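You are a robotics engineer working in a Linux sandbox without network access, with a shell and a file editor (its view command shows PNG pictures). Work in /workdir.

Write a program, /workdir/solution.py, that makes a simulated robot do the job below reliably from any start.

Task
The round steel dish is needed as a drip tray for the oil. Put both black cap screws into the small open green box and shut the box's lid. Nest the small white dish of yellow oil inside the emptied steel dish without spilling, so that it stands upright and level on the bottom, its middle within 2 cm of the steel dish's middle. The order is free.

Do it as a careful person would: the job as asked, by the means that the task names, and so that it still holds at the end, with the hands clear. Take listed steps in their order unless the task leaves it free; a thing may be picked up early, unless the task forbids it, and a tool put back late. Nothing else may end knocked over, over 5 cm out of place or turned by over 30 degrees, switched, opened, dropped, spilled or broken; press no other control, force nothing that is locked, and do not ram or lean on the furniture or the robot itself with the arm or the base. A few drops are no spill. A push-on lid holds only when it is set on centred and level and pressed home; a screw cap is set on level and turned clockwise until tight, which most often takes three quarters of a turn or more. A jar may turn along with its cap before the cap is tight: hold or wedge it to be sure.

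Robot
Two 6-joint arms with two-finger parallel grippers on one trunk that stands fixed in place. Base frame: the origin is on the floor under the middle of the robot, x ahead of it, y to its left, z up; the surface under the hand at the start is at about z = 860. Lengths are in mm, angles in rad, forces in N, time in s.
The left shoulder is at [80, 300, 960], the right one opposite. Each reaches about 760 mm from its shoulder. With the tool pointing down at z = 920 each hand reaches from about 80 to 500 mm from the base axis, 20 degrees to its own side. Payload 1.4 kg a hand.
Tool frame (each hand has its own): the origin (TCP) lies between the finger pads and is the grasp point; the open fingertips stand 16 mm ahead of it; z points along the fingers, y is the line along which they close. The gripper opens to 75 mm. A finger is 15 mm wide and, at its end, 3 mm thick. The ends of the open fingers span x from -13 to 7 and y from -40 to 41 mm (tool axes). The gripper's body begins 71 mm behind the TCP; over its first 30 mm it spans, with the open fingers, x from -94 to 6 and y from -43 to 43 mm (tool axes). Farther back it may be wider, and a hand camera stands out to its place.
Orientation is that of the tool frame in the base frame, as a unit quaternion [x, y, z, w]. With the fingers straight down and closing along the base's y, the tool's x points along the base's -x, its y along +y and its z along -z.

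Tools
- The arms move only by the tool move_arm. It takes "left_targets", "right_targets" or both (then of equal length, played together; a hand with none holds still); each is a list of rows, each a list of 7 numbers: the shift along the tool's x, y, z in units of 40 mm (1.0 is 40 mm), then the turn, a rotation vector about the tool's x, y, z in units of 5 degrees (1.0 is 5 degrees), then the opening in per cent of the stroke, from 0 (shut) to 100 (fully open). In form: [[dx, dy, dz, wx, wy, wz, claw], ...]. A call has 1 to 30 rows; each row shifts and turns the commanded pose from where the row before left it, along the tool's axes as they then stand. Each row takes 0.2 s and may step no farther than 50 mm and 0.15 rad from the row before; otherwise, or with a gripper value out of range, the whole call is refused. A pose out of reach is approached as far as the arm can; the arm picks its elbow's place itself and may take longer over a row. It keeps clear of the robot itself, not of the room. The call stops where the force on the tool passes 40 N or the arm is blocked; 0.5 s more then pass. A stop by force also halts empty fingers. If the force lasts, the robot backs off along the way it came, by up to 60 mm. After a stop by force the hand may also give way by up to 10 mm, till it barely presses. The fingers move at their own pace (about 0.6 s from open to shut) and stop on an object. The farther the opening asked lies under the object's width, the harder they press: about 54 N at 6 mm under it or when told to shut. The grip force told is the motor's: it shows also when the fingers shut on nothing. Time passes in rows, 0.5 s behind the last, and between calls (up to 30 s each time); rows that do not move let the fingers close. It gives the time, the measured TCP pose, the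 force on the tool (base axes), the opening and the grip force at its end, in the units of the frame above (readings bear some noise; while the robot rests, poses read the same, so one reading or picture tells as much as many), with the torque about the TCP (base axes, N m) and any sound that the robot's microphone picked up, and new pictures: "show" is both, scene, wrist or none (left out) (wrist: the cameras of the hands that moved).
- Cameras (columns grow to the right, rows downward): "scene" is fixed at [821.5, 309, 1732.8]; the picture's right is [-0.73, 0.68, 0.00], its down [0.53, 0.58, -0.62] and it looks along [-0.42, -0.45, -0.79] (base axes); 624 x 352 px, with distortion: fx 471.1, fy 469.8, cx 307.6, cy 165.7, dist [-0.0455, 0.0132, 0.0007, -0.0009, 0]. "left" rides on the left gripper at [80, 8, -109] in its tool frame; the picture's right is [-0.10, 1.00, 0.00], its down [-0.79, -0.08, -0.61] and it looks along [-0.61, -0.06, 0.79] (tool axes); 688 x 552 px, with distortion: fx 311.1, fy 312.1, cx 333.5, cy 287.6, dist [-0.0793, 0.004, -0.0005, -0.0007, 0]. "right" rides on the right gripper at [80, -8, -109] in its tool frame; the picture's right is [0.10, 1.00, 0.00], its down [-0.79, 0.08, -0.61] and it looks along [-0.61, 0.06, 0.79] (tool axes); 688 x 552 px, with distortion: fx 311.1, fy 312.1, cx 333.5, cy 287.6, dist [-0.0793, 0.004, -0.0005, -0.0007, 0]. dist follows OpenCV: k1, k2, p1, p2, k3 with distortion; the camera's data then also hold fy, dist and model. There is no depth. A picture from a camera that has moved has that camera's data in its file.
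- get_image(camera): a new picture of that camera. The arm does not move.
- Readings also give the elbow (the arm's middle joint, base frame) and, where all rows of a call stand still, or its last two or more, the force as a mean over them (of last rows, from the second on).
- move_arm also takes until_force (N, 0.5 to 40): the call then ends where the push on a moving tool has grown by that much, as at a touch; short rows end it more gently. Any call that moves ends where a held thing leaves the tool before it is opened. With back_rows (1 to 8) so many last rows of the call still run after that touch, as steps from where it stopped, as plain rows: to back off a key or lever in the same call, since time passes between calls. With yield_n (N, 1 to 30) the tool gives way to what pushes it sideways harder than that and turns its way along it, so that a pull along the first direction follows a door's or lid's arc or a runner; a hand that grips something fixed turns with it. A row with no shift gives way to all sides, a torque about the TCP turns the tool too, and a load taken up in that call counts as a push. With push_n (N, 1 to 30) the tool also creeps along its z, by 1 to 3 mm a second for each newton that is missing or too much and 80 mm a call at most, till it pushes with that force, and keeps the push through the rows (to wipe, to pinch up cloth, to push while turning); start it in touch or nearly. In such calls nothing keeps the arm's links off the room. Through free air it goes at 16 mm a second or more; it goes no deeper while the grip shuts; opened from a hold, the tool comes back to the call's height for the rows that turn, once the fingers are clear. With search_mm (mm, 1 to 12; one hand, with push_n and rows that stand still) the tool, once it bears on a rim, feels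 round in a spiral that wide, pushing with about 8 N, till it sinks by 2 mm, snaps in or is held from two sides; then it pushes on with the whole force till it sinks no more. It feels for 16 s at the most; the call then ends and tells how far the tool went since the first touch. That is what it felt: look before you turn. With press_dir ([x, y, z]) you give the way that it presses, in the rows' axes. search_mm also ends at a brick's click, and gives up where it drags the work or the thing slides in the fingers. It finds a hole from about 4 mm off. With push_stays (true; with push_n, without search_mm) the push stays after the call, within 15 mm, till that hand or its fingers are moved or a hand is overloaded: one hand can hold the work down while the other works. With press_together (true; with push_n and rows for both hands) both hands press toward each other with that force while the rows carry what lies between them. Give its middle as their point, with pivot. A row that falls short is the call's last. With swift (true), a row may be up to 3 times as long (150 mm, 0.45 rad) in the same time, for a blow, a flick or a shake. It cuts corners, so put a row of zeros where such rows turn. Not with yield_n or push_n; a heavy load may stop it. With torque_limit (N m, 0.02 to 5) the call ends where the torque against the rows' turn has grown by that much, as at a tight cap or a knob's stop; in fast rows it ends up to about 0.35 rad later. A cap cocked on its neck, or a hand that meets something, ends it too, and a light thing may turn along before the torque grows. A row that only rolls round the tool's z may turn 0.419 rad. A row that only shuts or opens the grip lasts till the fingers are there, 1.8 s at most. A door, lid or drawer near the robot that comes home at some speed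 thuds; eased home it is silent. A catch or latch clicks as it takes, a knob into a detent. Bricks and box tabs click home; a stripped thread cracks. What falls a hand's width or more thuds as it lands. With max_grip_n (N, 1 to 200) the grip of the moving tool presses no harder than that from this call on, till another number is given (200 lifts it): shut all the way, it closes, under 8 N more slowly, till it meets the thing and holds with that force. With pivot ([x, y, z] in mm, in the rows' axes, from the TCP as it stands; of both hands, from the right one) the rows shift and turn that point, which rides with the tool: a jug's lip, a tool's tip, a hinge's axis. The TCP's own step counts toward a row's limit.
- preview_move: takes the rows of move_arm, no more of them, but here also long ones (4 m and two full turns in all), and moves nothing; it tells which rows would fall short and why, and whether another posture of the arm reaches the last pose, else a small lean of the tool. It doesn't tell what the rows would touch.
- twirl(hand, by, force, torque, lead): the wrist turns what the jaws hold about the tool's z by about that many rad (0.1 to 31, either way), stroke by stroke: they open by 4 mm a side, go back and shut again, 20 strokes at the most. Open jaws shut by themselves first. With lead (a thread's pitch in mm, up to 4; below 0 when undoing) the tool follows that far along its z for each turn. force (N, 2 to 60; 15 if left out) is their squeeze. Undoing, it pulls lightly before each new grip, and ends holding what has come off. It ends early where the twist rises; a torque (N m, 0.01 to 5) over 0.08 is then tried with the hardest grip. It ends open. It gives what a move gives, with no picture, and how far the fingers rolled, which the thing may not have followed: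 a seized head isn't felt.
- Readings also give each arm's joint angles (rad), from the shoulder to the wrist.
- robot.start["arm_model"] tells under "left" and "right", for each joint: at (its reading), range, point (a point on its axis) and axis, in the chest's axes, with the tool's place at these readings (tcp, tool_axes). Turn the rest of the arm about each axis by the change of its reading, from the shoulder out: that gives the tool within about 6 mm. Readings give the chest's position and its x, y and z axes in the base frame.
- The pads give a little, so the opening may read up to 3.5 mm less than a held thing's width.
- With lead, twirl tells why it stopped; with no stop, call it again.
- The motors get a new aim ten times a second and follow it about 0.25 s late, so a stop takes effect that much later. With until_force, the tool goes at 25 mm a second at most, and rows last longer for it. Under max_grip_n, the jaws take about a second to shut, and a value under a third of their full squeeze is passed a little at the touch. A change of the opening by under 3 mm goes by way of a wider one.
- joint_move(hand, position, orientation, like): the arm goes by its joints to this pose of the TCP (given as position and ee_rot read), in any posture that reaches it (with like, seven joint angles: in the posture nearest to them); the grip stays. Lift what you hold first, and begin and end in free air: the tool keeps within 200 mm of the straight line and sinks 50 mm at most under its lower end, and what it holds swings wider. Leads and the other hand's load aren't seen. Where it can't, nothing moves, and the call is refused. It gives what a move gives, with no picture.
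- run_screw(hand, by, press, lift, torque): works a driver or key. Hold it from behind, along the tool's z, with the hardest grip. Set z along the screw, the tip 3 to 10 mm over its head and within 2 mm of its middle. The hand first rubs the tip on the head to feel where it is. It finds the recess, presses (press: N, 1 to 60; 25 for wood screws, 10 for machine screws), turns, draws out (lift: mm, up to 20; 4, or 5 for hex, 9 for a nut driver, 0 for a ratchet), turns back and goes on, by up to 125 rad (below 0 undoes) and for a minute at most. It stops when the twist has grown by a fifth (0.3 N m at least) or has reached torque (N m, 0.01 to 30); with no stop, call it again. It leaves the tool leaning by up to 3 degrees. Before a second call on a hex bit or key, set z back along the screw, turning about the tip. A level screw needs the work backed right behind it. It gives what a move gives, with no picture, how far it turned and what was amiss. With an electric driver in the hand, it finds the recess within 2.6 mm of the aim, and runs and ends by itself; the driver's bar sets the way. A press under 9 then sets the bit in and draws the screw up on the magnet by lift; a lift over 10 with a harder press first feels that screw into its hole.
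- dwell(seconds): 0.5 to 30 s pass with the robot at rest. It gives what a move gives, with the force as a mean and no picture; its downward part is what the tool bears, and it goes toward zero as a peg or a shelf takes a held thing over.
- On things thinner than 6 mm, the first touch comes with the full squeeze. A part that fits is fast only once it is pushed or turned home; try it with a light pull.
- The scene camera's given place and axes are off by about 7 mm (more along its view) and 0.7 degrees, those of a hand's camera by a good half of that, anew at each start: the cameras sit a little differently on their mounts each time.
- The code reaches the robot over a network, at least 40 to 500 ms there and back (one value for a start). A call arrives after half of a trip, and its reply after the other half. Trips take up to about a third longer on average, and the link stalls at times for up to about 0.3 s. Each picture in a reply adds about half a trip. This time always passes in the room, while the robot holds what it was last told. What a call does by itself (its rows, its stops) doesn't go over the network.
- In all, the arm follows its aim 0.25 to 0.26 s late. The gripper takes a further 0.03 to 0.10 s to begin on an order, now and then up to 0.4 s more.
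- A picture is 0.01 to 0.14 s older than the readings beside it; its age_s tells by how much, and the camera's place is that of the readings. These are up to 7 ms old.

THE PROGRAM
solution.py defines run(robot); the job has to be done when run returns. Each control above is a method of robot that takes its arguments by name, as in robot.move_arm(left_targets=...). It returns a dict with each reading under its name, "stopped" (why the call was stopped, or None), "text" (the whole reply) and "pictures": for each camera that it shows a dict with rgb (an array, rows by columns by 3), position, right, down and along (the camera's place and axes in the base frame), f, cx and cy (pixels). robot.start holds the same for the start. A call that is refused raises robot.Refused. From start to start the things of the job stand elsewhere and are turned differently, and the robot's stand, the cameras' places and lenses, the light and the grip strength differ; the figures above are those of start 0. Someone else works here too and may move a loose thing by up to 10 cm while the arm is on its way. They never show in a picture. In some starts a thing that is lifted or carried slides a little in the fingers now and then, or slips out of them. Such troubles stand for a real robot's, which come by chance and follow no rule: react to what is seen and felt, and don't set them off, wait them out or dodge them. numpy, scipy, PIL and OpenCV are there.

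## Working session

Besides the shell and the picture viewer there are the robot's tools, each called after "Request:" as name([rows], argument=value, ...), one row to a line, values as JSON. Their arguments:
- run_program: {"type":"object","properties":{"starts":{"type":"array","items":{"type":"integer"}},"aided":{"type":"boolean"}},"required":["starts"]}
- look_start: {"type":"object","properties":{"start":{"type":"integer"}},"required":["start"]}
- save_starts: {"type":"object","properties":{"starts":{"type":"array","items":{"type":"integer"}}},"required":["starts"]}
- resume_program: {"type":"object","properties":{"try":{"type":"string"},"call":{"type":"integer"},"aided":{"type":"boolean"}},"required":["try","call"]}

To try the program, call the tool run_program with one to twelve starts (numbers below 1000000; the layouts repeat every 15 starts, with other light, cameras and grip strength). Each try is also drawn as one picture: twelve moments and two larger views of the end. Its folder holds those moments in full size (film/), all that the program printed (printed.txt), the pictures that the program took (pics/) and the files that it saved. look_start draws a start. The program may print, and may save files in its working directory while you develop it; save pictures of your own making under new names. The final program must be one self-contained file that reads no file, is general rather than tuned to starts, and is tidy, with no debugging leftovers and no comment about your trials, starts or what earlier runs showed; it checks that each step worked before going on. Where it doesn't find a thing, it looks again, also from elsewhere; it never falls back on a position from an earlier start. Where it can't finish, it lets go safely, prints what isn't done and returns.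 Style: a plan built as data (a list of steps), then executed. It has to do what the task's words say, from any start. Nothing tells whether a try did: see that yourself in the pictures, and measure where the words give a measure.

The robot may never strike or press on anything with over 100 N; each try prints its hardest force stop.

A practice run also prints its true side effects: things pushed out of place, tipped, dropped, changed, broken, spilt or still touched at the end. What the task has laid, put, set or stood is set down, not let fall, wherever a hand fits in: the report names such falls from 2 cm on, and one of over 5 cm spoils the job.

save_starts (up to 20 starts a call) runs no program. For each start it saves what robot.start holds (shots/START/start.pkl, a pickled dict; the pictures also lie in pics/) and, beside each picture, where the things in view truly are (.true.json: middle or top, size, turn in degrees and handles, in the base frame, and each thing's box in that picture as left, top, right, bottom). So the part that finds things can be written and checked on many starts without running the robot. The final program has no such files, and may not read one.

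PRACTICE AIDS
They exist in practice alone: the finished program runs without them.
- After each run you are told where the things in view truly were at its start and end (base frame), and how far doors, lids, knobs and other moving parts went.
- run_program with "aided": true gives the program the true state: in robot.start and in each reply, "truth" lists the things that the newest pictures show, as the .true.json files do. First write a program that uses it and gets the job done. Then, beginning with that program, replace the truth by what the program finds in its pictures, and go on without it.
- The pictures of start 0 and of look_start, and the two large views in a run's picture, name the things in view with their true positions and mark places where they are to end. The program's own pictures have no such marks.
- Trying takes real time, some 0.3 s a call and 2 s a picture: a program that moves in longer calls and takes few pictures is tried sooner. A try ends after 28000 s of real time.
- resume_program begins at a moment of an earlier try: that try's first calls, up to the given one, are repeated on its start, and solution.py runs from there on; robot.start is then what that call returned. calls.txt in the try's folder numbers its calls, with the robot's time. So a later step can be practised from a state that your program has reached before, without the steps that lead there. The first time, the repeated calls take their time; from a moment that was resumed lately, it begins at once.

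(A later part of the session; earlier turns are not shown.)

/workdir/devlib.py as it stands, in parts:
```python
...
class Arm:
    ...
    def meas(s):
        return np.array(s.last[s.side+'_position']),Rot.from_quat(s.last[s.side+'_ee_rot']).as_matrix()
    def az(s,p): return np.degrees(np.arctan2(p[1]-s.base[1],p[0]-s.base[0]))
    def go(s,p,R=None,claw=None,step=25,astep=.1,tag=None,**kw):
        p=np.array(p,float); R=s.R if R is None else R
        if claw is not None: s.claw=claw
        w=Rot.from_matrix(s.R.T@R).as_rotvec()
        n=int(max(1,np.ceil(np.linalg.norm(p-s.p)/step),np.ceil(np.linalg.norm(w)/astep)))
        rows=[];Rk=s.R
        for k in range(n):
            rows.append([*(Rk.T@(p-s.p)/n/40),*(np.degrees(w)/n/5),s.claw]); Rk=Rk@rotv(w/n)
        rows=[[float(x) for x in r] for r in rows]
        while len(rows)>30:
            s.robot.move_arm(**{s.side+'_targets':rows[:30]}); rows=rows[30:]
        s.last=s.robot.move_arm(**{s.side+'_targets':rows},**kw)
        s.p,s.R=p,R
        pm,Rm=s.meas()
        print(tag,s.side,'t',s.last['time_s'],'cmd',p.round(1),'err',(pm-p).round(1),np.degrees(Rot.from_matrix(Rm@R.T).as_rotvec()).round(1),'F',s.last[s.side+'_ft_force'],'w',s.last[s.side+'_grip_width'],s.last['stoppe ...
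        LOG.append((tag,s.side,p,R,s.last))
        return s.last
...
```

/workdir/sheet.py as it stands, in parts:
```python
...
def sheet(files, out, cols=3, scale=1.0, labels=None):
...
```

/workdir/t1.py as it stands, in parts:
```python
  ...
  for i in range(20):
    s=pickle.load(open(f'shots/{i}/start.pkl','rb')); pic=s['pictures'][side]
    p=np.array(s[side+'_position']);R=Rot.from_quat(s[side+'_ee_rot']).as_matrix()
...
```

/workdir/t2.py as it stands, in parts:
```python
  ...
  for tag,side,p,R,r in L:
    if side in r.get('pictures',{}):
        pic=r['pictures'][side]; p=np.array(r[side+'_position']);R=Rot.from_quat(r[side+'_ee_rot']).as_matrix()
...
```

```bash
mkdir -p /workdir/src; cd /workdir; cat > src/a_head.py <<'E'
import cv2
import numpy as np
from scipy.spatial.transform import Rotation

# Shapes, in mm. Heights are over the bench.
BENCH = 860.0
UP = np.array([0.0, 0.0, 1.0])
STEEL_RADIUS, STEEL_RIM, STEEL_FLOOR = 75.0, 41.0, 14.0
BOWL_MOUTH, BOWL_RIM, OIL_RADIUS, OIL_LEVEL = 40.5, 30.0, 38.0, 21.0
SCREW_HEAD, SCREW_SHANK, SCREW_LENGTH = 12.0, 6.0, 32.0
BOX_HALF, BOX_DEPTH, BOX_HEIGHT, BOX_WALL = 28.0, 28.0, 54.0, 1.0
LID_LENGTH, FLAP_AT, FLAP_DEPTH, FLAP_HALF = 56.0, 53.0, 11.0, 25.0
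# Cross-sections of a finger: tool z, least and greatest tool x, thickness.
FINGER = np.array([[16.0, -4.0, 7.0, 3.0], [-12.0, -25.0, 7.0, 8.0], [-62.0, -62.0, 7.0, 24.0]])


def turn(vector):
    return Rotation.from_rotvec(vector).as_matrix()


def heading(angle):
    return np.array([np.cos(angle), np.sin(angle), 0.0])


def unit(vector):
    return vector / np.linalg.norm(vector)


def ring(radius, height, count=48):
    angle = np.arange(count) * 2 * np.pi / count
    return np.c_[radius * np.cos(angle), radius * np.sin(angle), np.full(count, height)]


def block(xs, ys, zs):
    return np.array([[x, y, z] for x in xs for y in ys for z in zs], float)

E
cat > src/b_view.py <<'E'
# ---------------------------------------------------------------- shapes
# A shape is a list of convex parts, (corner points, paint), from the back to the front.

def finger_parts(width):
    parts = []
    for side in (-1, 1):
        cuts = [block((x0, x1), (side * width / 2, side * (width / 2 + thick)), (z,))
                for z, x0, x1, thick in FINGER]
        parts += [np.vstack(pair) for pair in zip(cuts, cuts[1:])]
    return parts


def steel_shape(place, eye):
    return [(ring(STEEL_RADIUS, STEEL_RIM, 96) + [*place, BENCH], "steel")]


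def bowl_shape(place, eye):
    foot = [*place, BENCH]
    return [(ring(BOWL_MOUTH, BOWL_RIM) + foot, "mouth"), (ring(OIL_RADIUS, OIL_LEVEL) + foot, "oil")]


def screw_parts(foot, axes):
    head = np.vstack([ring(SCREW_HEAD, 0, 24), ring(SCREW_HEAD, 1, 24), ring(SCREW_SHANK, 7, 24)])
    shank = np.vstack([ring(SCREW_SHANK, 6, 24), ring(SCREW_SHANK, SCREW_LENGTH - 0.5, 24)])
    return [(points @ axes.T + foot, "black") for points in (head, shank)]


def box_frames(box):
    """Frames of the box (x along the hinge, y toward it) and of its lid (y from the hinge to the flap)."""
    x, y, yaw, angle = box
    foot, axes = np.array([x, y, BENCH]), turn(yaw * UP)
    return foot, axes, foot + axes @ [0, -BOX_DEPTH, BOX_HEIGHT + 0.5], axes @ turn([angle, 0, 0])


def box_shape(box, eye):
    foot, axes, hinge, lid_axes = box_frames(box)
    across, along = np.array([-BOX_HALF, BOX_HALF]), np.array([-BOX_DEPTH, BOX_DEPTH])
    inset = np.array([BOX_WALL, -BOX_WALL])
    body = [(block(across, along, (0, BOX_HEIGHT)) @ axes.T + foot, "green"),
            (block(across + inset, along + inset, (BOX_HEIGHT,)) @ axes.T + foot, "card")]
    lid, label, flap = (points @ lid_axes.T + hinge for points in (
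        block(across, (0, LID_LENGTH), (-0.5, 0.5)),
        block(across + 3 * inset, (3, LID_LENGTH - 3), (0.5,)),
        block((-FLAP_HALF, FLAP_HALF), (FLAP_AT,), (0, -FLAP_DEPTH))))
    if (eye - hinge) @ lid_axes[:, 2] < 0:
        return body + [(lid, "card"), (flap, "green")]
    top = [(lid, "green"), (label, "label")]
    return body + [(flap, "green")] + top if box[3] > 0.2 else body + top


# ---------------------------------------------------------------- pictures

class View:
    """A picture, freed of distortion and colour cast, with the camera that took it."""
    BORDER = 40

    def __init__(self, picture):
        rgb = picture["rgb"]
        lens = np.array([[picture["f"], 0, picture["cx"]],
                         [0, picture.get("fy", picture["f"]), picture["cy"]], [0, 0, 1.0]])
        self.lens = lens + [[0, 0, self.BORDER], [0, 0, self.BORDER], [0, 0, 0]]
        size = (rgb.shape[1] + 2 * self.BORDER, rgb.shape[0] + 2 * self.BORDER)
        maps = cv2.initUndistortRectifyMap(lens, np.array(picture.get("dist", np.zeros(5)), float),
                                           None, self.lens, size, cv2.CV_32FC1)
        self.clear = cv2.remap(np.ones(rgb.shape[:2], np.uint8), *maps, cv2.INTER_NEAREST) > 0
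        pixels = rgb[::4, ::4].reshape(-1, 3).astype(float)
        light = pixels.sum(1)
        bright = pixels[(light >= np.percentile(light, 70)) & (light <= np.percentile(light, 92))]
        self.rgb = cv2.remap(rgb.astype(np.float32), *maps, cv2.INTER_CUBIC, borderMode=cv2.BORDER_REPLICATE)
        self.rgb /= np.median(bright, 0).astype(np.float32)
        self.eye = np.array(picture["position"], float)
        self.axes = Rotation.from_matrix(np.array([picture[k] for k in ("right", "down", "along")]).T).as_matrix()
        self.pivot = self.eye
        self.level = np.zeros(3)
        self.level_spread = np.array([0.003, 0.003, 2.0])
        red, green, blue = cv2.split(cv2.GaussianBlur(self.rgb, (0, 0), 0.6))
        grey = (red + green + blue) / 3
        self.shade = {"steel": -grey, "black": -grey, "mouth": -blue, "oil": -blue,
                      "green": 3 * (green - red) - 0.5 * grey, "card": 2 * (red - green) - grey}
        red, green, blue = (np.log(np.maximum(c, 0) + 0.06) for c in cv2.split(cv2.GaussianBlur(self.rgb, (0, 0), 0.9)))
        self.cover = {
            "green": np.minimum((green - red - 0.10) / 0.06, (green - blue) / 0.04),
            "card": np.minimum.reduce([(red - green - 0.08) / 0.06, (red - blue - 0.14) / 0.08, (0.75 - grey) / 0.1]),
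            "oil": np.minimum.reduce([(green - blue - 0.10) / 0.06, (0.06 + 0.15 * (green - blue) - (red - green)) / 0.04,
                                      (red - green + 0.08) / 0.04]),
            "black": np.minimum((0.30 - grey) / 0.06, (0.22 - abs(red - blue)) / 0.06)}
        self.cover = {paint: np.clip(chance, -1, 1) for paint, chance in self.cover.items()}

    def camera(self, level=None):
        """The camera's place and axes, put right by a lean about x and y and by a rise."""
        level = self.level if level is None else level
        lean = turn([level[0], level[1], 0])
        return self.pivot + lean @ (self.eye - self.pivot) + level[2] * UP, lean @ self.axes

    def project(self, points, level=None):
        eye, axes = self.camera(level)
        rays = (points - eye) @ axes @ self.lens.T
        return rays[..., :2] / np.maximum(rays[..., 2:], 15.0)

    def locate(self, pixel, height):
        """Where the ray through a pixel meets a height."""
        eye, axes = self.camera()
        ray = axes @ np.linalg.solve(self.lens, [*pixel, 1.0])
        return eye + ray * (height - eye[2]) / min(ray[2], -0.02)

    def sample(self, image, pixels):
        at = np.ascontiguousarray(pixels, np.float32).reshape(-1, pixels.shape[-2], 2)
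        smooth = image.dtype == np.float32
        values = cv2.remap(image if smooth else image.astype(np.uint8), at, None,
                           cv2.INTER_LINEAR if smooth else cv2.INTER_NEAREST)
        return values.reshape(pixels.shape[:-1])

    def hide(self, parts, margin=4):
        mask = np.zeros(self.clear.shape, np.uint8)
        for points in parts:
            fill(mask, self.project(points), 1)
        self.clear &= cv2.dilate(mask, np.ones((2 * margin + 1,) * 2, np.uint8)) == 0

    def overlap(self, parts, level=None):
        """How well the parts cover pixels of their own paints: the sum of those pixels' scores."""
        outlines = [self.project(points, level) for points, _ in parts]
        corners = np.vstack(outlines)
        low = np.clip(corners.min(0), 0, np.array(self.clear.shape[::-1]) - 1).astype(int)
        high = np.clip(corners.max(0) + 2, low + 1, self.clear.shape[::-1]).astype(int)
        window = np.s_[low[1]:high[1], low[0]:high[0]]
        canvas = np.zeros(self.clear[window].shape, np.uint8)
        paints = list(self.cover)
        for outline, (_, paint) in zip(outlines, parts):
            fill(canvas, outline - low, paints.index(paint) + 1 if paint in paints else 0)
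        canvas *= self.clear[window]
        chosen = [self.cover[paint][window][canvas == paints.index(paint) + 1]
                  for paint in {paint for _, paint in parts if paint in paints}]
        return sum(c.sum() for c in chosen), sum(c.size for c in chosen)

    def edges(self, parts, level):
        """Visible spots on the parts' outlines: weights of the corners, outward normals and paints."""
        outlines = [self.project(points, level) for points, _ in parts]
        canvas = np.zeros(self.clear.shape, np.uint8)
        for index, outline in enumerate(outlines):
            if parts[index][1] != "oil":
                fill(canvas, outline, index + 1)
        paints = np.array([""] + [paint for _, paint in parts])
        corners, found, first = np.vstack(outlines), [], 0
        for index, outline in enumerate(outlines, 1):
            a = cv2.convexHull(outline.astype(np.float32), returnPoints=False)[:, 0] + first
            b, first = np.roll(a, -1), first + len(outline)
            ends = np.r_[0, np.cumsum(np.linalg.norm(corners[b] - corners[a], axis=1))]
            if paints[index] not in self.shade or ends[-1] < 8:
                continue
            run = np.arange(1, ends[-1], np.clip(ends[-1] / 120, 2.5, 50))
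            side = np.searchsorted(ends, run) - 1
            share = (run - ends[side]) / np.diff(ends)[side]
            a, b = a[side], b[side]
            step = corners[b] - corners[a]
            spot, normal = corners[a] + share[:, None] * step, step[:, ::-1] * [1, -1] / np.diff(ends)[side, None]
            inner, outer = self.sample(canvas, spot - 1.5 * normal), self.sample(canvas, spot + 2.5 * normal)
            if paints[index] == "oil":
                seen = self.sample(canvas, spot + 4 * normal) > 0
            else:
                seen = (inner <= index) & (outer < index) & (paints[outer] != paints[index])
            seen &= self.sample(self.clear, spot) > 0
            found.append([v[seen] for v in (a, b, share, normal, np.full(len(a), paints[index]))])
        return [np.concatenate(column) for column in zip(*found)] if found else [[]] * 5

    def fit(self, shape, guess, spread, reaches=(8, 5, 3, 2)):
        """Moves a shape, and the camera's level, till its outline lies on the picture's edges.

        Gives the shape's numbers, the level, the share of the outline that matches and the spots seen."""
        prior, sigma = np.r_[self.level, guess], np.r_[self.level_spread, spread]
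        state, match, count = prior.copy(), 0.0, 0
        for reach in reaches:
            eye = self.camera(state[:3])[0]
            a, b, share, normal, paints = self.edges(shape(state[3:], eye), state[:3])
            count = len(a)
            if count < 12:
                return state[3:], state[:3], 0.0, count
            layout = len(shape(state[3:], eye))

            def spots(numbers):
                parts = shape(numbers[3:], eye)
                corners = self.project(np.vstack([points for points, _ in parts]), numbers[:3])
                return corners[a] + share[:, None] * (corners[b] - corners[a])

            here = spots(state)
            offsets = np.arange(-reach - 1, reach + 1.1, 0.5)
            lines = here[:, None] + offsets[:, None] * normal[:, None]
            profile = np.zeros(lines.shape[:2])
            for paint in set(paints):
                for slide in (-1, 0, 1):
                    beside = lines + slide * normal[:, None, ::-1] * [1, -1]
                    profile[paints == paint] += self.sample(self.shade[paint], beside[paints == paint]) / 3
            drop = (profile[:, :-2] - profile[:, 2:])
            peak = np.zeros_like(drop)
            peak[:, 1:-1] = drop[:, 1:-1] * (drop[:, 1:-1] >= np.maximum(drop[:, :-2], drop[:, 2:]))
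            best = np.argmax(np.minimum(peak, 0.1 + 0.1 * peak) * np.exp(-0.7 * (offsets[1:-1] / reach) ** 2), 1)
            best, rows = np.clip(best, 1, drop.shape[1] - 2), np.arange(count)
            before, top, after = (drop[rows, best + k] for k in (-1, 0, 1))
            gap = offsets[best + 1] + 0.25 * np.clip((after - before) / np.maximum(2 * top - before - after, 1e-6), -1, 1)
            trust = np.clip(peak[rows, best] / 0.03, 0, 1) ** 2
            steps = np.diag(np.minimum(sigma, 1.0) * 1e-3)
            slope = np.array([((spots(state + s) - here) * normal).sum(1) / s.sum() for s in steps]).T
            change = np.zeros(len(state))
            for scale in (reach, reach / 2, reach / 3, reach / 3):
                weight = trust / (1 + ((gap - slope @ change) / scale) ** 2) ** 2 / (1.5 + scale) ** 2
                normal_matrix = slope.T @ (slope * weight[:, None]) + np.diag(sigma ** -2.0)
                change = np.linalg.solve(normal_matrix, slope.T @ (weight * gap) + (prior - state) / sigma ** 2)
            state = state + change
            match = np.mean(trust * (abs(gap - slope @ change) < 1.2))
        self.debug = (here, normal, gap - slope @ change, trust, np.sqrt(np.diag(np.linalg.inv(normal_matrix))))
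        return state[3:], state[:3], match, count


def fill(canvas, outline, value):
    hull = cv2.convexHull(np.clip(outline, -4000, 4000).astype(np.float32))
    cv2.fillConvexPoly(canvas, np.round(hull * 16).astype(np.int32), int(value), shift=4)

E
cat > dv.py <<'E'
import glob,pickle,json,sys
for f in sorted(glob.glob('/workdir/src/[a-y]*.py')): exec(compile(open(f).read(),f,'exec'),globals())
from sheet import sheet
np.set_printoptions(suppress=True,precision=2,linewidth=200)
def draw(v,parts=(),level=None,s=1,dbg=True,crop=None):
    im=np.clip(v.rgb[...,::-1]**0.8*210,0,255).astype(np.uint8)
    im[~v.clear]//=2
    im=cv2.resize(im,None,fx=s,fy=s,interpolation=cv2.INTER_CUBIC)
    us=[]
    for P,paint in parts:
        u=(v.project(P,level)+.5)*s-.5; us.append(u)
        cv2.polylines(im,[np.round(cv2.convexHull(np.clip(u,-5000,5000).astype(np.float32))*16).astype(np.int32)],True,(255,0,255),1,cv2.LINE_AA,4)
    if dbg and hasattr(v,'debug'):
        here,n,r,t=v.debug[:4]
        for u,ri,ti in zip(here+n*r[:,None],r,t):
            if ti>.3: cv2.circle(im,tuple(np.round((u+.5)*s-.5).astype(int).tolist()),1,(0,255,0) if abs(ri)<1.2 else (0,0,255),-1)
    if crop and us:
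        u=np.vstack(us); c=(u.min(0)+u.max(0))/2; h=int(max(u.max(0)-u.min(0))*1.15+10)
        h=min(h,3000)
        im=cv2.resize(cv2.getRectSubPix(im,(h,h),(float(c[0]),float(c[1]))),(crop,crop),interpolation=cv2.INTER_AREA)
    return im
def toolpose(r,side): return np.array(r[side+'_position']),Rotation.from_quat(r[side+'_ee_rot']).as_matrix()
E
cat > t3.py <<'E'
from dv import *
import dv
from scipy.optimize import least_squares
# finger shape from the start pictures
V=[]
for side in ('right','left'):
  for i in range(20):
    s=pickle.load(open(f'shots/{i}/start.pkl','rb')); v=View(s['pictures'][side])
    sg=1 if side=='left' else -1
    v.eye=v.pivot=np.array([80,8*sg,-109.]); a=unit(np.array([-.609,-.06*sg,.791])); r=unit(np.array([-.096*sg,.995,0])); r=unit(r-a*(a@r))
    v.axes=np.c_[r,np.cross(a,r),a]; v.level_spread=np.array([1e-5,1e-5,1e-5])
    v.clear[int(287+40+90):]=False
    V.append((v,s[side+'_grip_width'],side,i))
def shp(w): return lambda x,eye:[((P-eye)@turn(x[3:6]).T+eye+x[:3],'black') for P in finger_parts(w)]
X=[]
for v,w,side,i in V:
    x,l,m,n=v.fit(shp(w),np.zeros(6),[4,4,4,.005,.005,.005],(20,14,10,8,5,3)); X.append(x)
X=np.array(X)
for it in range(4):
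    obs=[]
    for (v,w,side,i),x in zip(V,X):
        x2,l,m,n=v.fit(shp(w),x,[.01]*3+[1e-5]*3,(3,))
        a,b,sh,nm,_=v.edges(shp(w)(x,v.eye),None); here,n2,r,t=v.debug[:4]
        obs.append((a,b,sh,nm,here+nm*r[:,None],t))
    def setf(f): dv.FINGER[:]=[[f[0],f[1],f[2],f[3]],[f[4],f[5],f[6],f[7]],[-62,f[8],f[9],f[10]]]
    f0=np.r_[dv.FINGER[0],dv.FINGER[1],dv.FINGER[2,1:]]
    fp=np.array([16,-4,7,3,-12,-25,7,8,-62,7,24.])
    def res(z):
        setf(z[:11]); out=[(z[:11]-fp)/3]
        for k,((v,w,_,_),(a,b,sh,nm,tg,t)) in enumerate(zip(V,obs)):
            x=z[11+6*k:17+6*k]; c=v.project(np.vstack([P for P,_ in shp(w)(x,v.eye)]))
            e=((c[a]+sh[:,None]*(c[b]-c[a])-tg)*nm).sum(1)*t
            out+= [e/np.sqrt(1+e*e),x/[2.3,2.3,2.3,.004,.004,.004]]
        return np.concatenate(out)
    r=least_squares(res,np.r_[f0,X.ravel()],x_scale=np.r_[np.ones(11),np.tile([1,1,1,.005,.005,.005],40)],max_nfev=3)
    setf(r.x[:11]); X=r.x[11:].reshape(-1,6); print(dv.FINGER.tolist(),r.cost,X.mean(0),X.std(0),np.degrees(X.std(0)[3:]))
ims=[]
for (v,w,side,i),x in zip(V,X):
    x2,l,m,n=v.fit(shp(w),np.zeros(6),[4,4,4,.005,.005,.005],(20,14,10,8,5,3,2)); 
    if i in (0,1): ims.append(draw(v,shp(w)(x2,v.eye),s=2)[520:860,300:1250])
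    print(round(m,2),end=' ')
sheet(ims,'pics/a.png',2)
E
time python3 t3.py
```

```text
[[16.109632027576207, -5.824070801044533, 5.929891268017263, 2.707326001985269], [-10.55007863030457, -26.381979129166066, 6.884957951132714, 6.810745655414634], [-62.0, -53.107817234818086, 7.792194501850749, 22.78566835033865]] 502.25421146634403 [ 0.08  0.73 -0.44  0.   -0.   -0.  ] [3.2  2.29 4.11 0.   0.   0.  ] [0.16 0.1  0.12]
[[16.427771920891775, -5.873132913882, 5.927088884611084, 2.7388535256976283], [-9.394687291072874, -25.81657555378888, 6.831160945067459, 6.620023668228917], [-62.0, -53.536936741361615, 9.489018352284566, 21.96512521522015]] 536.5605062173397 [ 0.11  0.75 -0.77  0.   -0.   -0.  ] [3.2  2.28 4.1  0.   0.   0.  ] [0.16 0.11 0.13]
[[16.881696789902758, -5.857714771357075, 5.920487706960729, 2.7658526303010587], [-8.163752076544586, -25.379274364049174, 6.207611890370872, 6.9285155833698875], [-62.0, -53.62815113022888, 12.144896451138427, 20.434553074547626]] 548.4083603327161 [ 0.14  0.76 -1.25  0.   -0.   -0.  ] [3.19 2.28 4.1  0.   0.   0.  ] [0.15 0.11 0.13]
[[15.978070885752244, -5.863677312217574, 5.893557041982499, 2.8007285675588296], [-8.560678371266743, -25.070719801790208, 5.563722780970886, 7.289119903093718], [-62.0, -53.32323556437028, 11.98750505720037, 21.055963226557225]] 539.1878284488927 [ 0.14  0.8  -0.36  0.    0.   -0.  ] [3.19 2.25 4.12 0.   0.   0.  ] [0.18 0.15 0.13]
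0.93 0.87 0.94 0.92 0.97 0.97 0.94 0.9 0.97 0.94 0.88 0.97 0.85 0.9 0.96 0.94 0.83 0.9 0.92 0.94 0.96 0.95 0.95 0.87 0.89 0.93 0.91 0.91 0.96 0.95 0.87 0.93 0.87 0.87 0.93 0.87 0.96 0.9 0.83 0.9 /workdir/dv.py:6: RuntimeWarning: invalid value encountered in power
  im=np.clip(v.rgb[...,::-1]**0.8*210,0,255).astype(np.uint8)
/workdir/dv.py:6: RuntimeWarning: invalid value encountered in cast
  im=np.clip(v.rgb[...,::-1]**0.8*210,0,255).astype(np.uint8)

real	0m29.029s
user	0m29.710s
sys	0m1.726s
```

View /workdir/pics/a.png

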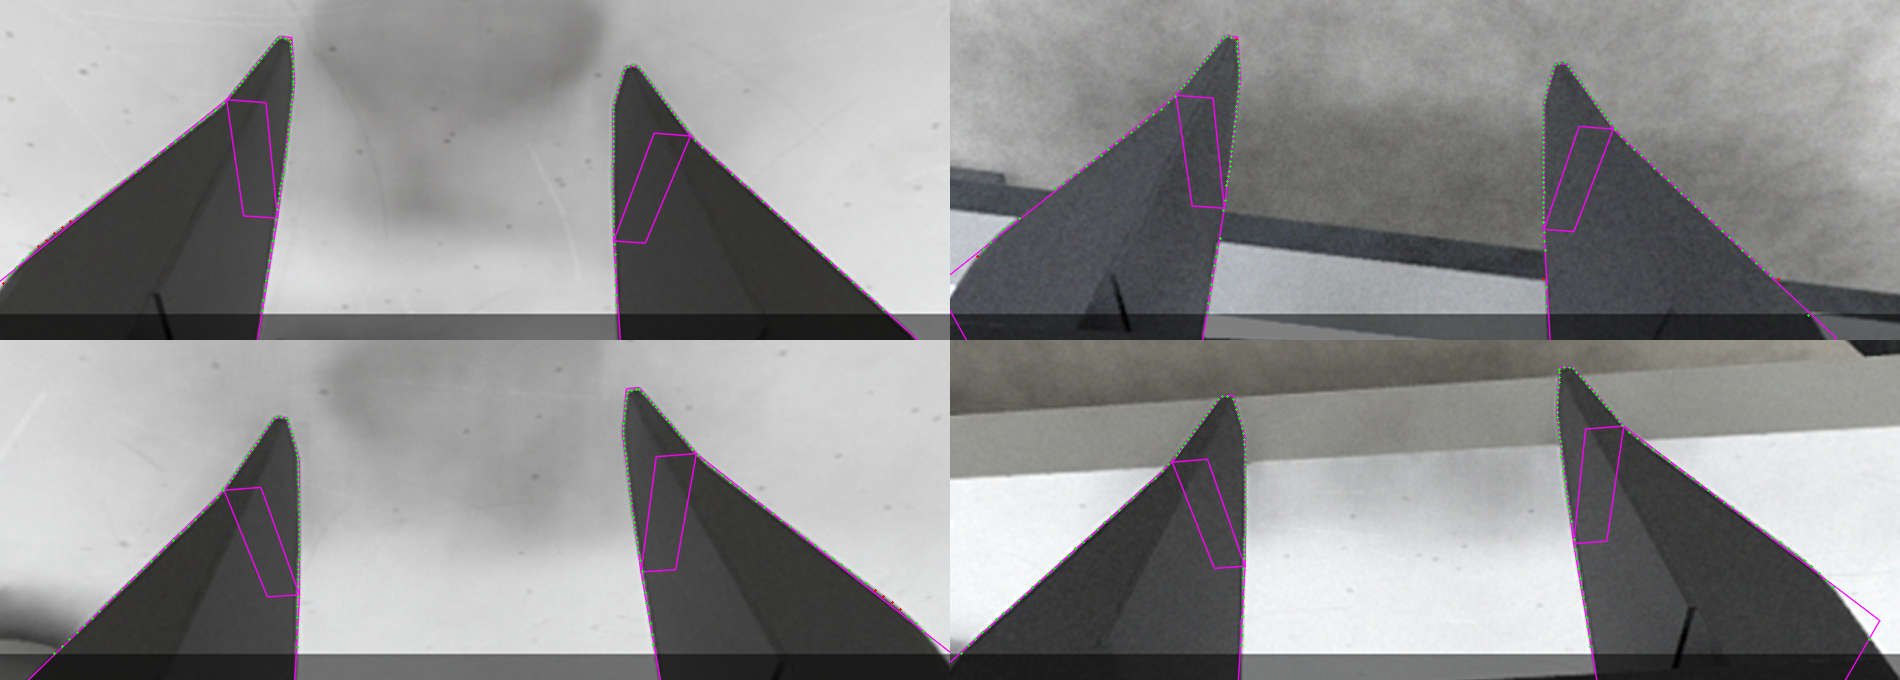

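```bash
cd /workdir; sed -i 's/^FINGER = .*/FINGER = np.array([[16.0, -6.0, 6.0, 2.8], [-10.0, -26.0, 6.8, 6.8], [-62.0, -54.0, 8.0, 22.5]])/' src/a_head.py
sed -i 's/np.clip(v.rgb\[...,::-1\]\*\*0.8/np.clip(np.maximum(v.rgb[...,::-1],0)**0.8/' dv.py
cat >> dv.py <<'E'
def calib(r,side):
    v=View(r['pictures'][side]); p,R=toolpose(r,side); w=r[side+'_grip_width']
    v.eye=v.pivot=R.T@(v.eye-p); v.axes=R.T@v.axes; v.level_spread=np.array([1e-5,1e-5,1e-5]); v.clear[417:]=False
    x,l,m,n=v.fit(lambda x,eye:[((P-eye)@turn(x[3:6]).T+eye+x[:3],'black') for P in finger_parts(w)],np.zeros(6),[4,4,4,.004,.004,.004],(20,14,10,8,5,3,2))
    T=turn(x[3:6]).T
    return v.eye-T@x[:3],T@v.axes,m
def wview(r,side,mount):
    v=View(r['pictures'][side]); p,R=toolpose(r,side); w=r[side+'_grip_width']
    v.eye=p+R@mount[0]; v.axes=R@mount[1]; v.pivot=p; v.level_spread=np.array([.07,.07,10.])
    v.hide([P@R.T+p for P in finger_parts(w)+[block((-94,10),(-w/2-25,w/2+25),(-62,-90)),block((-94,10),(-50,50),(-65,-100))]])
    return v
def truths(r):
    T={}
    for t in r['truth']:
        if 'centre' in t: T.setdefault(t['name'],[]).append(t)
    return T
def truebox(T):
    b=T['cap screw box'][0]; l=T['cap screw box lid'][0]
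    return np.array([*b['centre'][:2],np.radians(b['yaw']),np.radians(l['now'])])
E
cat > t4.py <<'E'
from dv import *
ims=[];lab=[];D=[]
for st in (1,2,3,4,5,6,7,8,9,12):
    L=pickle.load(open(f'runs/004_start{st}/log.pkl','rb')); s=L[0][4]; T=truths(s)
    M={sd:calib(s,sd) for sd in('left','right')}
    for tag,side,_,_,r in L[1:]:
        if side not in r.get('pictures',{}): continue
        if tag=='up':
            m2=calib(r,side); print(st,side,'mount',M[side][0],m2[0]-M[side][0],round(m2[2],2)); continue
        v=wview(r,side,M[side]); T.update(truths(r)); k=tag.split()[0]
        if k=='box': x0=truebox(T); shape=box_shape; sp=[15,15,.1,.1]
        if k=='dish': x0=np.array(T['steel parts dish'][0]['centre'][:2]); shape=steel_shape; sp=[15,15]
        if k=='oil': x0=np.array(T['dish of linseed oil'][0]['centre'][:2]); shape=bowl_shape; sp=[15,15]
        x,l,m,n=v.fit(shape,x0,sp,(25,20,15,10,8,6,4,3,2,2))
        e=x0-x; e[2:]=np.degrees(e[2:])
        print('  ',tag,side,'lean',np.degrees(l[:2]),'dz',l[2].round(1),'dxy',e,round(m,2),n)
        D.append((st,tag,side,r,M[side],x,l,dict(T)))
        ims.append(draw(v,shape(x,v.camera(l)[0]),l,2,crop=300)); lab.append(f'{st} {tag}')
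pickle.dump(D,open('fits.pkl','wb'))
for k in('box','dish','oil'): sheet([i for i,l in zip(ims,lab) if k in l][:24],f'pics/{k}.png',6,1,[l for l in lab if k in l])
E
time python3 t4.py | head -64
```

```text
1 right mount [  79.34   -7.57 -111.8 ] [-0.1   0.15  0.42] 0.75
   box 10 right lean [-2.65  2.94] dz -1.7 dxy [-2.96 -2.22  0.29 -1.78] 0.94 195
   box 17 right lean [-2.46  3.33] dz -2.8 dxy [-4.32 -1.17 -0.07  0.22] 0.8 307
   dish 29 right lean [-4.14  2.07] dz -4.6 dxy [-5.22 -6.08] 0.99 120
   dish 39 right lean [-4.25  2.2 ] dz -10.6 dxy [-3.22 -6.61] 0.97 92
   dish 32 right lean [-5.12  4.06] dz -1.2 dxy [ 0.59 -0.48] 0.39 112
1 left mount [  75.76    7.67 -109.34] [-0.12  0.09 -0.01] 0.72
   oil 20 left lean [ 1.89 -2.34] dz 10.8 dxy [-6.65  2.28] 0.69 191
   oil 20 left lean [ 1.08 -0.93] dz 9.4 dxy [-6.42  3.88] 0.85 172
   dish 28 left lean [-0.86 -0.19] dz 2.1 dxy [-3.54  1.46] 1.0 106
   dish 28 left lean [-1.72 -0.65] dz 3.3 dxy [-4.   -0.11] 1.0 105
   oil 20 left lean [-1.5   0.27] dz 7.0 dxy [-2.98  0.4 ] 0.96 166
2 right mount [  79.83   -7.09 -108.66] [ 0.24 -0.21  0.36] 0.69
   box 27 right lean [-3.48  0.42] dz 1.0 dxy [12.23  7.    2.6  -1.04] 0.28 267
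   box 39 right lean [-1.37 -4.19] dz 11.1 dxy [-7.16  1.05  1.15 -1.4 ] 0.82 295
   dish 29 right lean [ 0.72 -3.88] dz 7.7 dxy [-8.32  6.79] 0.97 120
   dish 39 right lean [ 0.24 -3.87] dz 8.7 dxy [-8.41  5.42] 0.98 73
   dish 32 right lean [ 0.64 -4.36] dz 10.4 dxy [-8.18  5.17] 0.97 120
2 left mount [  75.15    6.11 -109.12] [0.15 0.06 0.21] 0.73
   oil 20 left lean [ 0.45 -0.92] dz 3.5 dxy [-2.64 -1.24] 0.94 190
   oil 20 left lean [1.65 0.71] dz 11.2 dxy [-0.66  3.55] 0.6 170
   dish 28 left lean [ 0.59 -0.47] dz 1.7 dxy [-0.53 -0.91] 1.0 106
   dish 28 left lean [ 1.24 -1.18] dz -0.7 dxy [-5.66 -1.6 ] 0.99 106
   oil 20 left lean [0.34 0.01] dz 3.1 dxy [-7.   -1.62] 0.94 164
3 right mount [  77.17  -10.34 -109.25] [-0.01 -0.16 -0.01] 0.65
   box 14 right lean [ 0.58 -2.  ] dz 3.0 dxy [-3.36 -1.42  0.56  2.85] 0.9 277
   box 25 right lean [ 0.55 -1.58] dz 3.0 dxy [-3.37 -1.54  0.53  3.02] 0.89 285
   dish 19 right lean [ 0.45 -0.85] dz 3.4 dxy [-4.24  1.63] 0.96 118
   dish 30 right lean [ 0.25 -0.63] dz 2.4 dxy [-2.88 -1.78] 1.0 81
   dish 22 right lean [ 0.64 -0.89] dz 1.4 dxy [-2.55 -1.15] 0.99 109
3 left mount [  81.65    5.24 -103.86] [-0.11 -0.09  0.05] 0.77
   oil 20 left lean [2.93 2.88] dz -0.2 dxy [-0.36  6.6 ] 0.96 189
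   oil 20 left lean [2.84 0.66] dz -2.9 dxy [-3.13  7.5 ] 0.87 166
   dish 20 left lean [5.01 0.94] dz -7.5 dxy [ 1.58 11.46] 1.0 104
   dish 20 left lean [4.23 1.51] dz -10.3 dxy [-2.1   5.42] 0.99 108
   oil 20 left lean [1.95 4.17] dz -4.7 dxy [-2.01 -1.26] 0.93 169
4 right mount [  84.     -8.62 -107.88] [-0.13 -0.04  0.16] 0.76
   box 41 right lean [0.1  1.83] dz -7.6 dxy [-4.38 -3.25  0.97 -0.41] 0.97 256
   box 53 right lean [-1.32  5.27] dz -12.6 dxy [24.07  7.75  1.68  1.77] 0.53 274
   dish 33 right lean [-1.42  1.79] dz -5.0 dxy [-3.57 -5.18] 0.82 120
   dish 45 right lean [-3.05  0.83] dz -6.7 dxy [-2.53 -8.06] 0.65 88
   dish 37 right lean [-3.26  4.1 ] dz -1.4 dxy [4.68 0.38] 0.35 117
4 left mount [  81.26    8.29 -112.6 ] [ 0.07 -0.02  0.07] 0.72
   oil 20 left lean [-3.47 -4.83] dz 12.4 dxy [-6.26 -7.91] 0.97 186
   oil 20 left lean [-3.35 -4.68] dz 11.8 dxy [-5.97 -8.33] 0.95 176
   dish 22 left lean [-0.31  0.25] dz -5.3 dxy [ 1.21 -2.2 ] 0.17 106
   dish 22 left lean [-3.34 -4.19] dz 11.9 dxy [-12.8   -6.39] 1.0 105
   oil 20 left lean [-2.88 -4.55] dz 16.6 dxy [-7.13 -5.3 ] 0.98 157
5 right mount [  81.47   -8.38 -109.19] [-0.14 -0.12  0.18] 0.77
   box 12 right lean [2.27 1.42] dz 0.1 dxy [-3.57 -1.87  1.22 -1.26] 0.99 211
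   box 21 right lean [2.18 1.91] dz -1.0 dxy [-2.67 -4.25  1.33  0.02] 0.91 307
   dish 29 right lean [-0.    2.37] dz -3.1 dxy [-3.53 -4.01] 0.89 120
   dish 39 right lean [-0.41  2.31] dz -6.3 dxy [ 0.32 -9.46] 0.93 96
   dish 32 right lean [1.57 0.56] dz -4.8 dxy [-2.47 -7.93] 0.72 111
5 left mount [  84.     12.09 -116.16] [0.17 0.19 0.09] 0.74
   oil 20 left lean [0.38 0.78] dz 3.5 dxy [-0.79  3.55] 0.96 188
   oil 20 left lean [ 2.16 -0.27] dz 6.3 dxy [-4.86  5.98] 0.83 167
   dish 28 left lean [0.37 0.42] dz 0.2 dxy [-1.9   2.44] 1.0 108
   dish 28 left lean [ 1.15 -0.06] dz -2.7 dxy [-3.1   0.29] 1.0 106
   oil 20 left lean [1.25 1.06] dz 0.4 dxy [-2.18  0.16] 0.92 157
6 right mount [  77.83   -9.45 -101.74] [0.09 0.07 0.12] 0.76
   box 39 right lean [-0.57 -2.78] dz 5.4 dxy [-6.21 -2.36  0.82  1.58] 0.87 281
   box 51 right lean [-0.78 -2.54] dz 7.9 dxy [-6.36 -2.59  0.17  1.56] 0.76 280
   dish 15 right lean [-0.3  -3.03] dz 4.0 dxy [-3.3   3.22] 1.0 116Exception ignored on flushing sys.stdout:
BrokenPipeError: [Errno 32] Broken pipe

real	0m18.454s
user	0m16.530s
sys	0m1.283s
```

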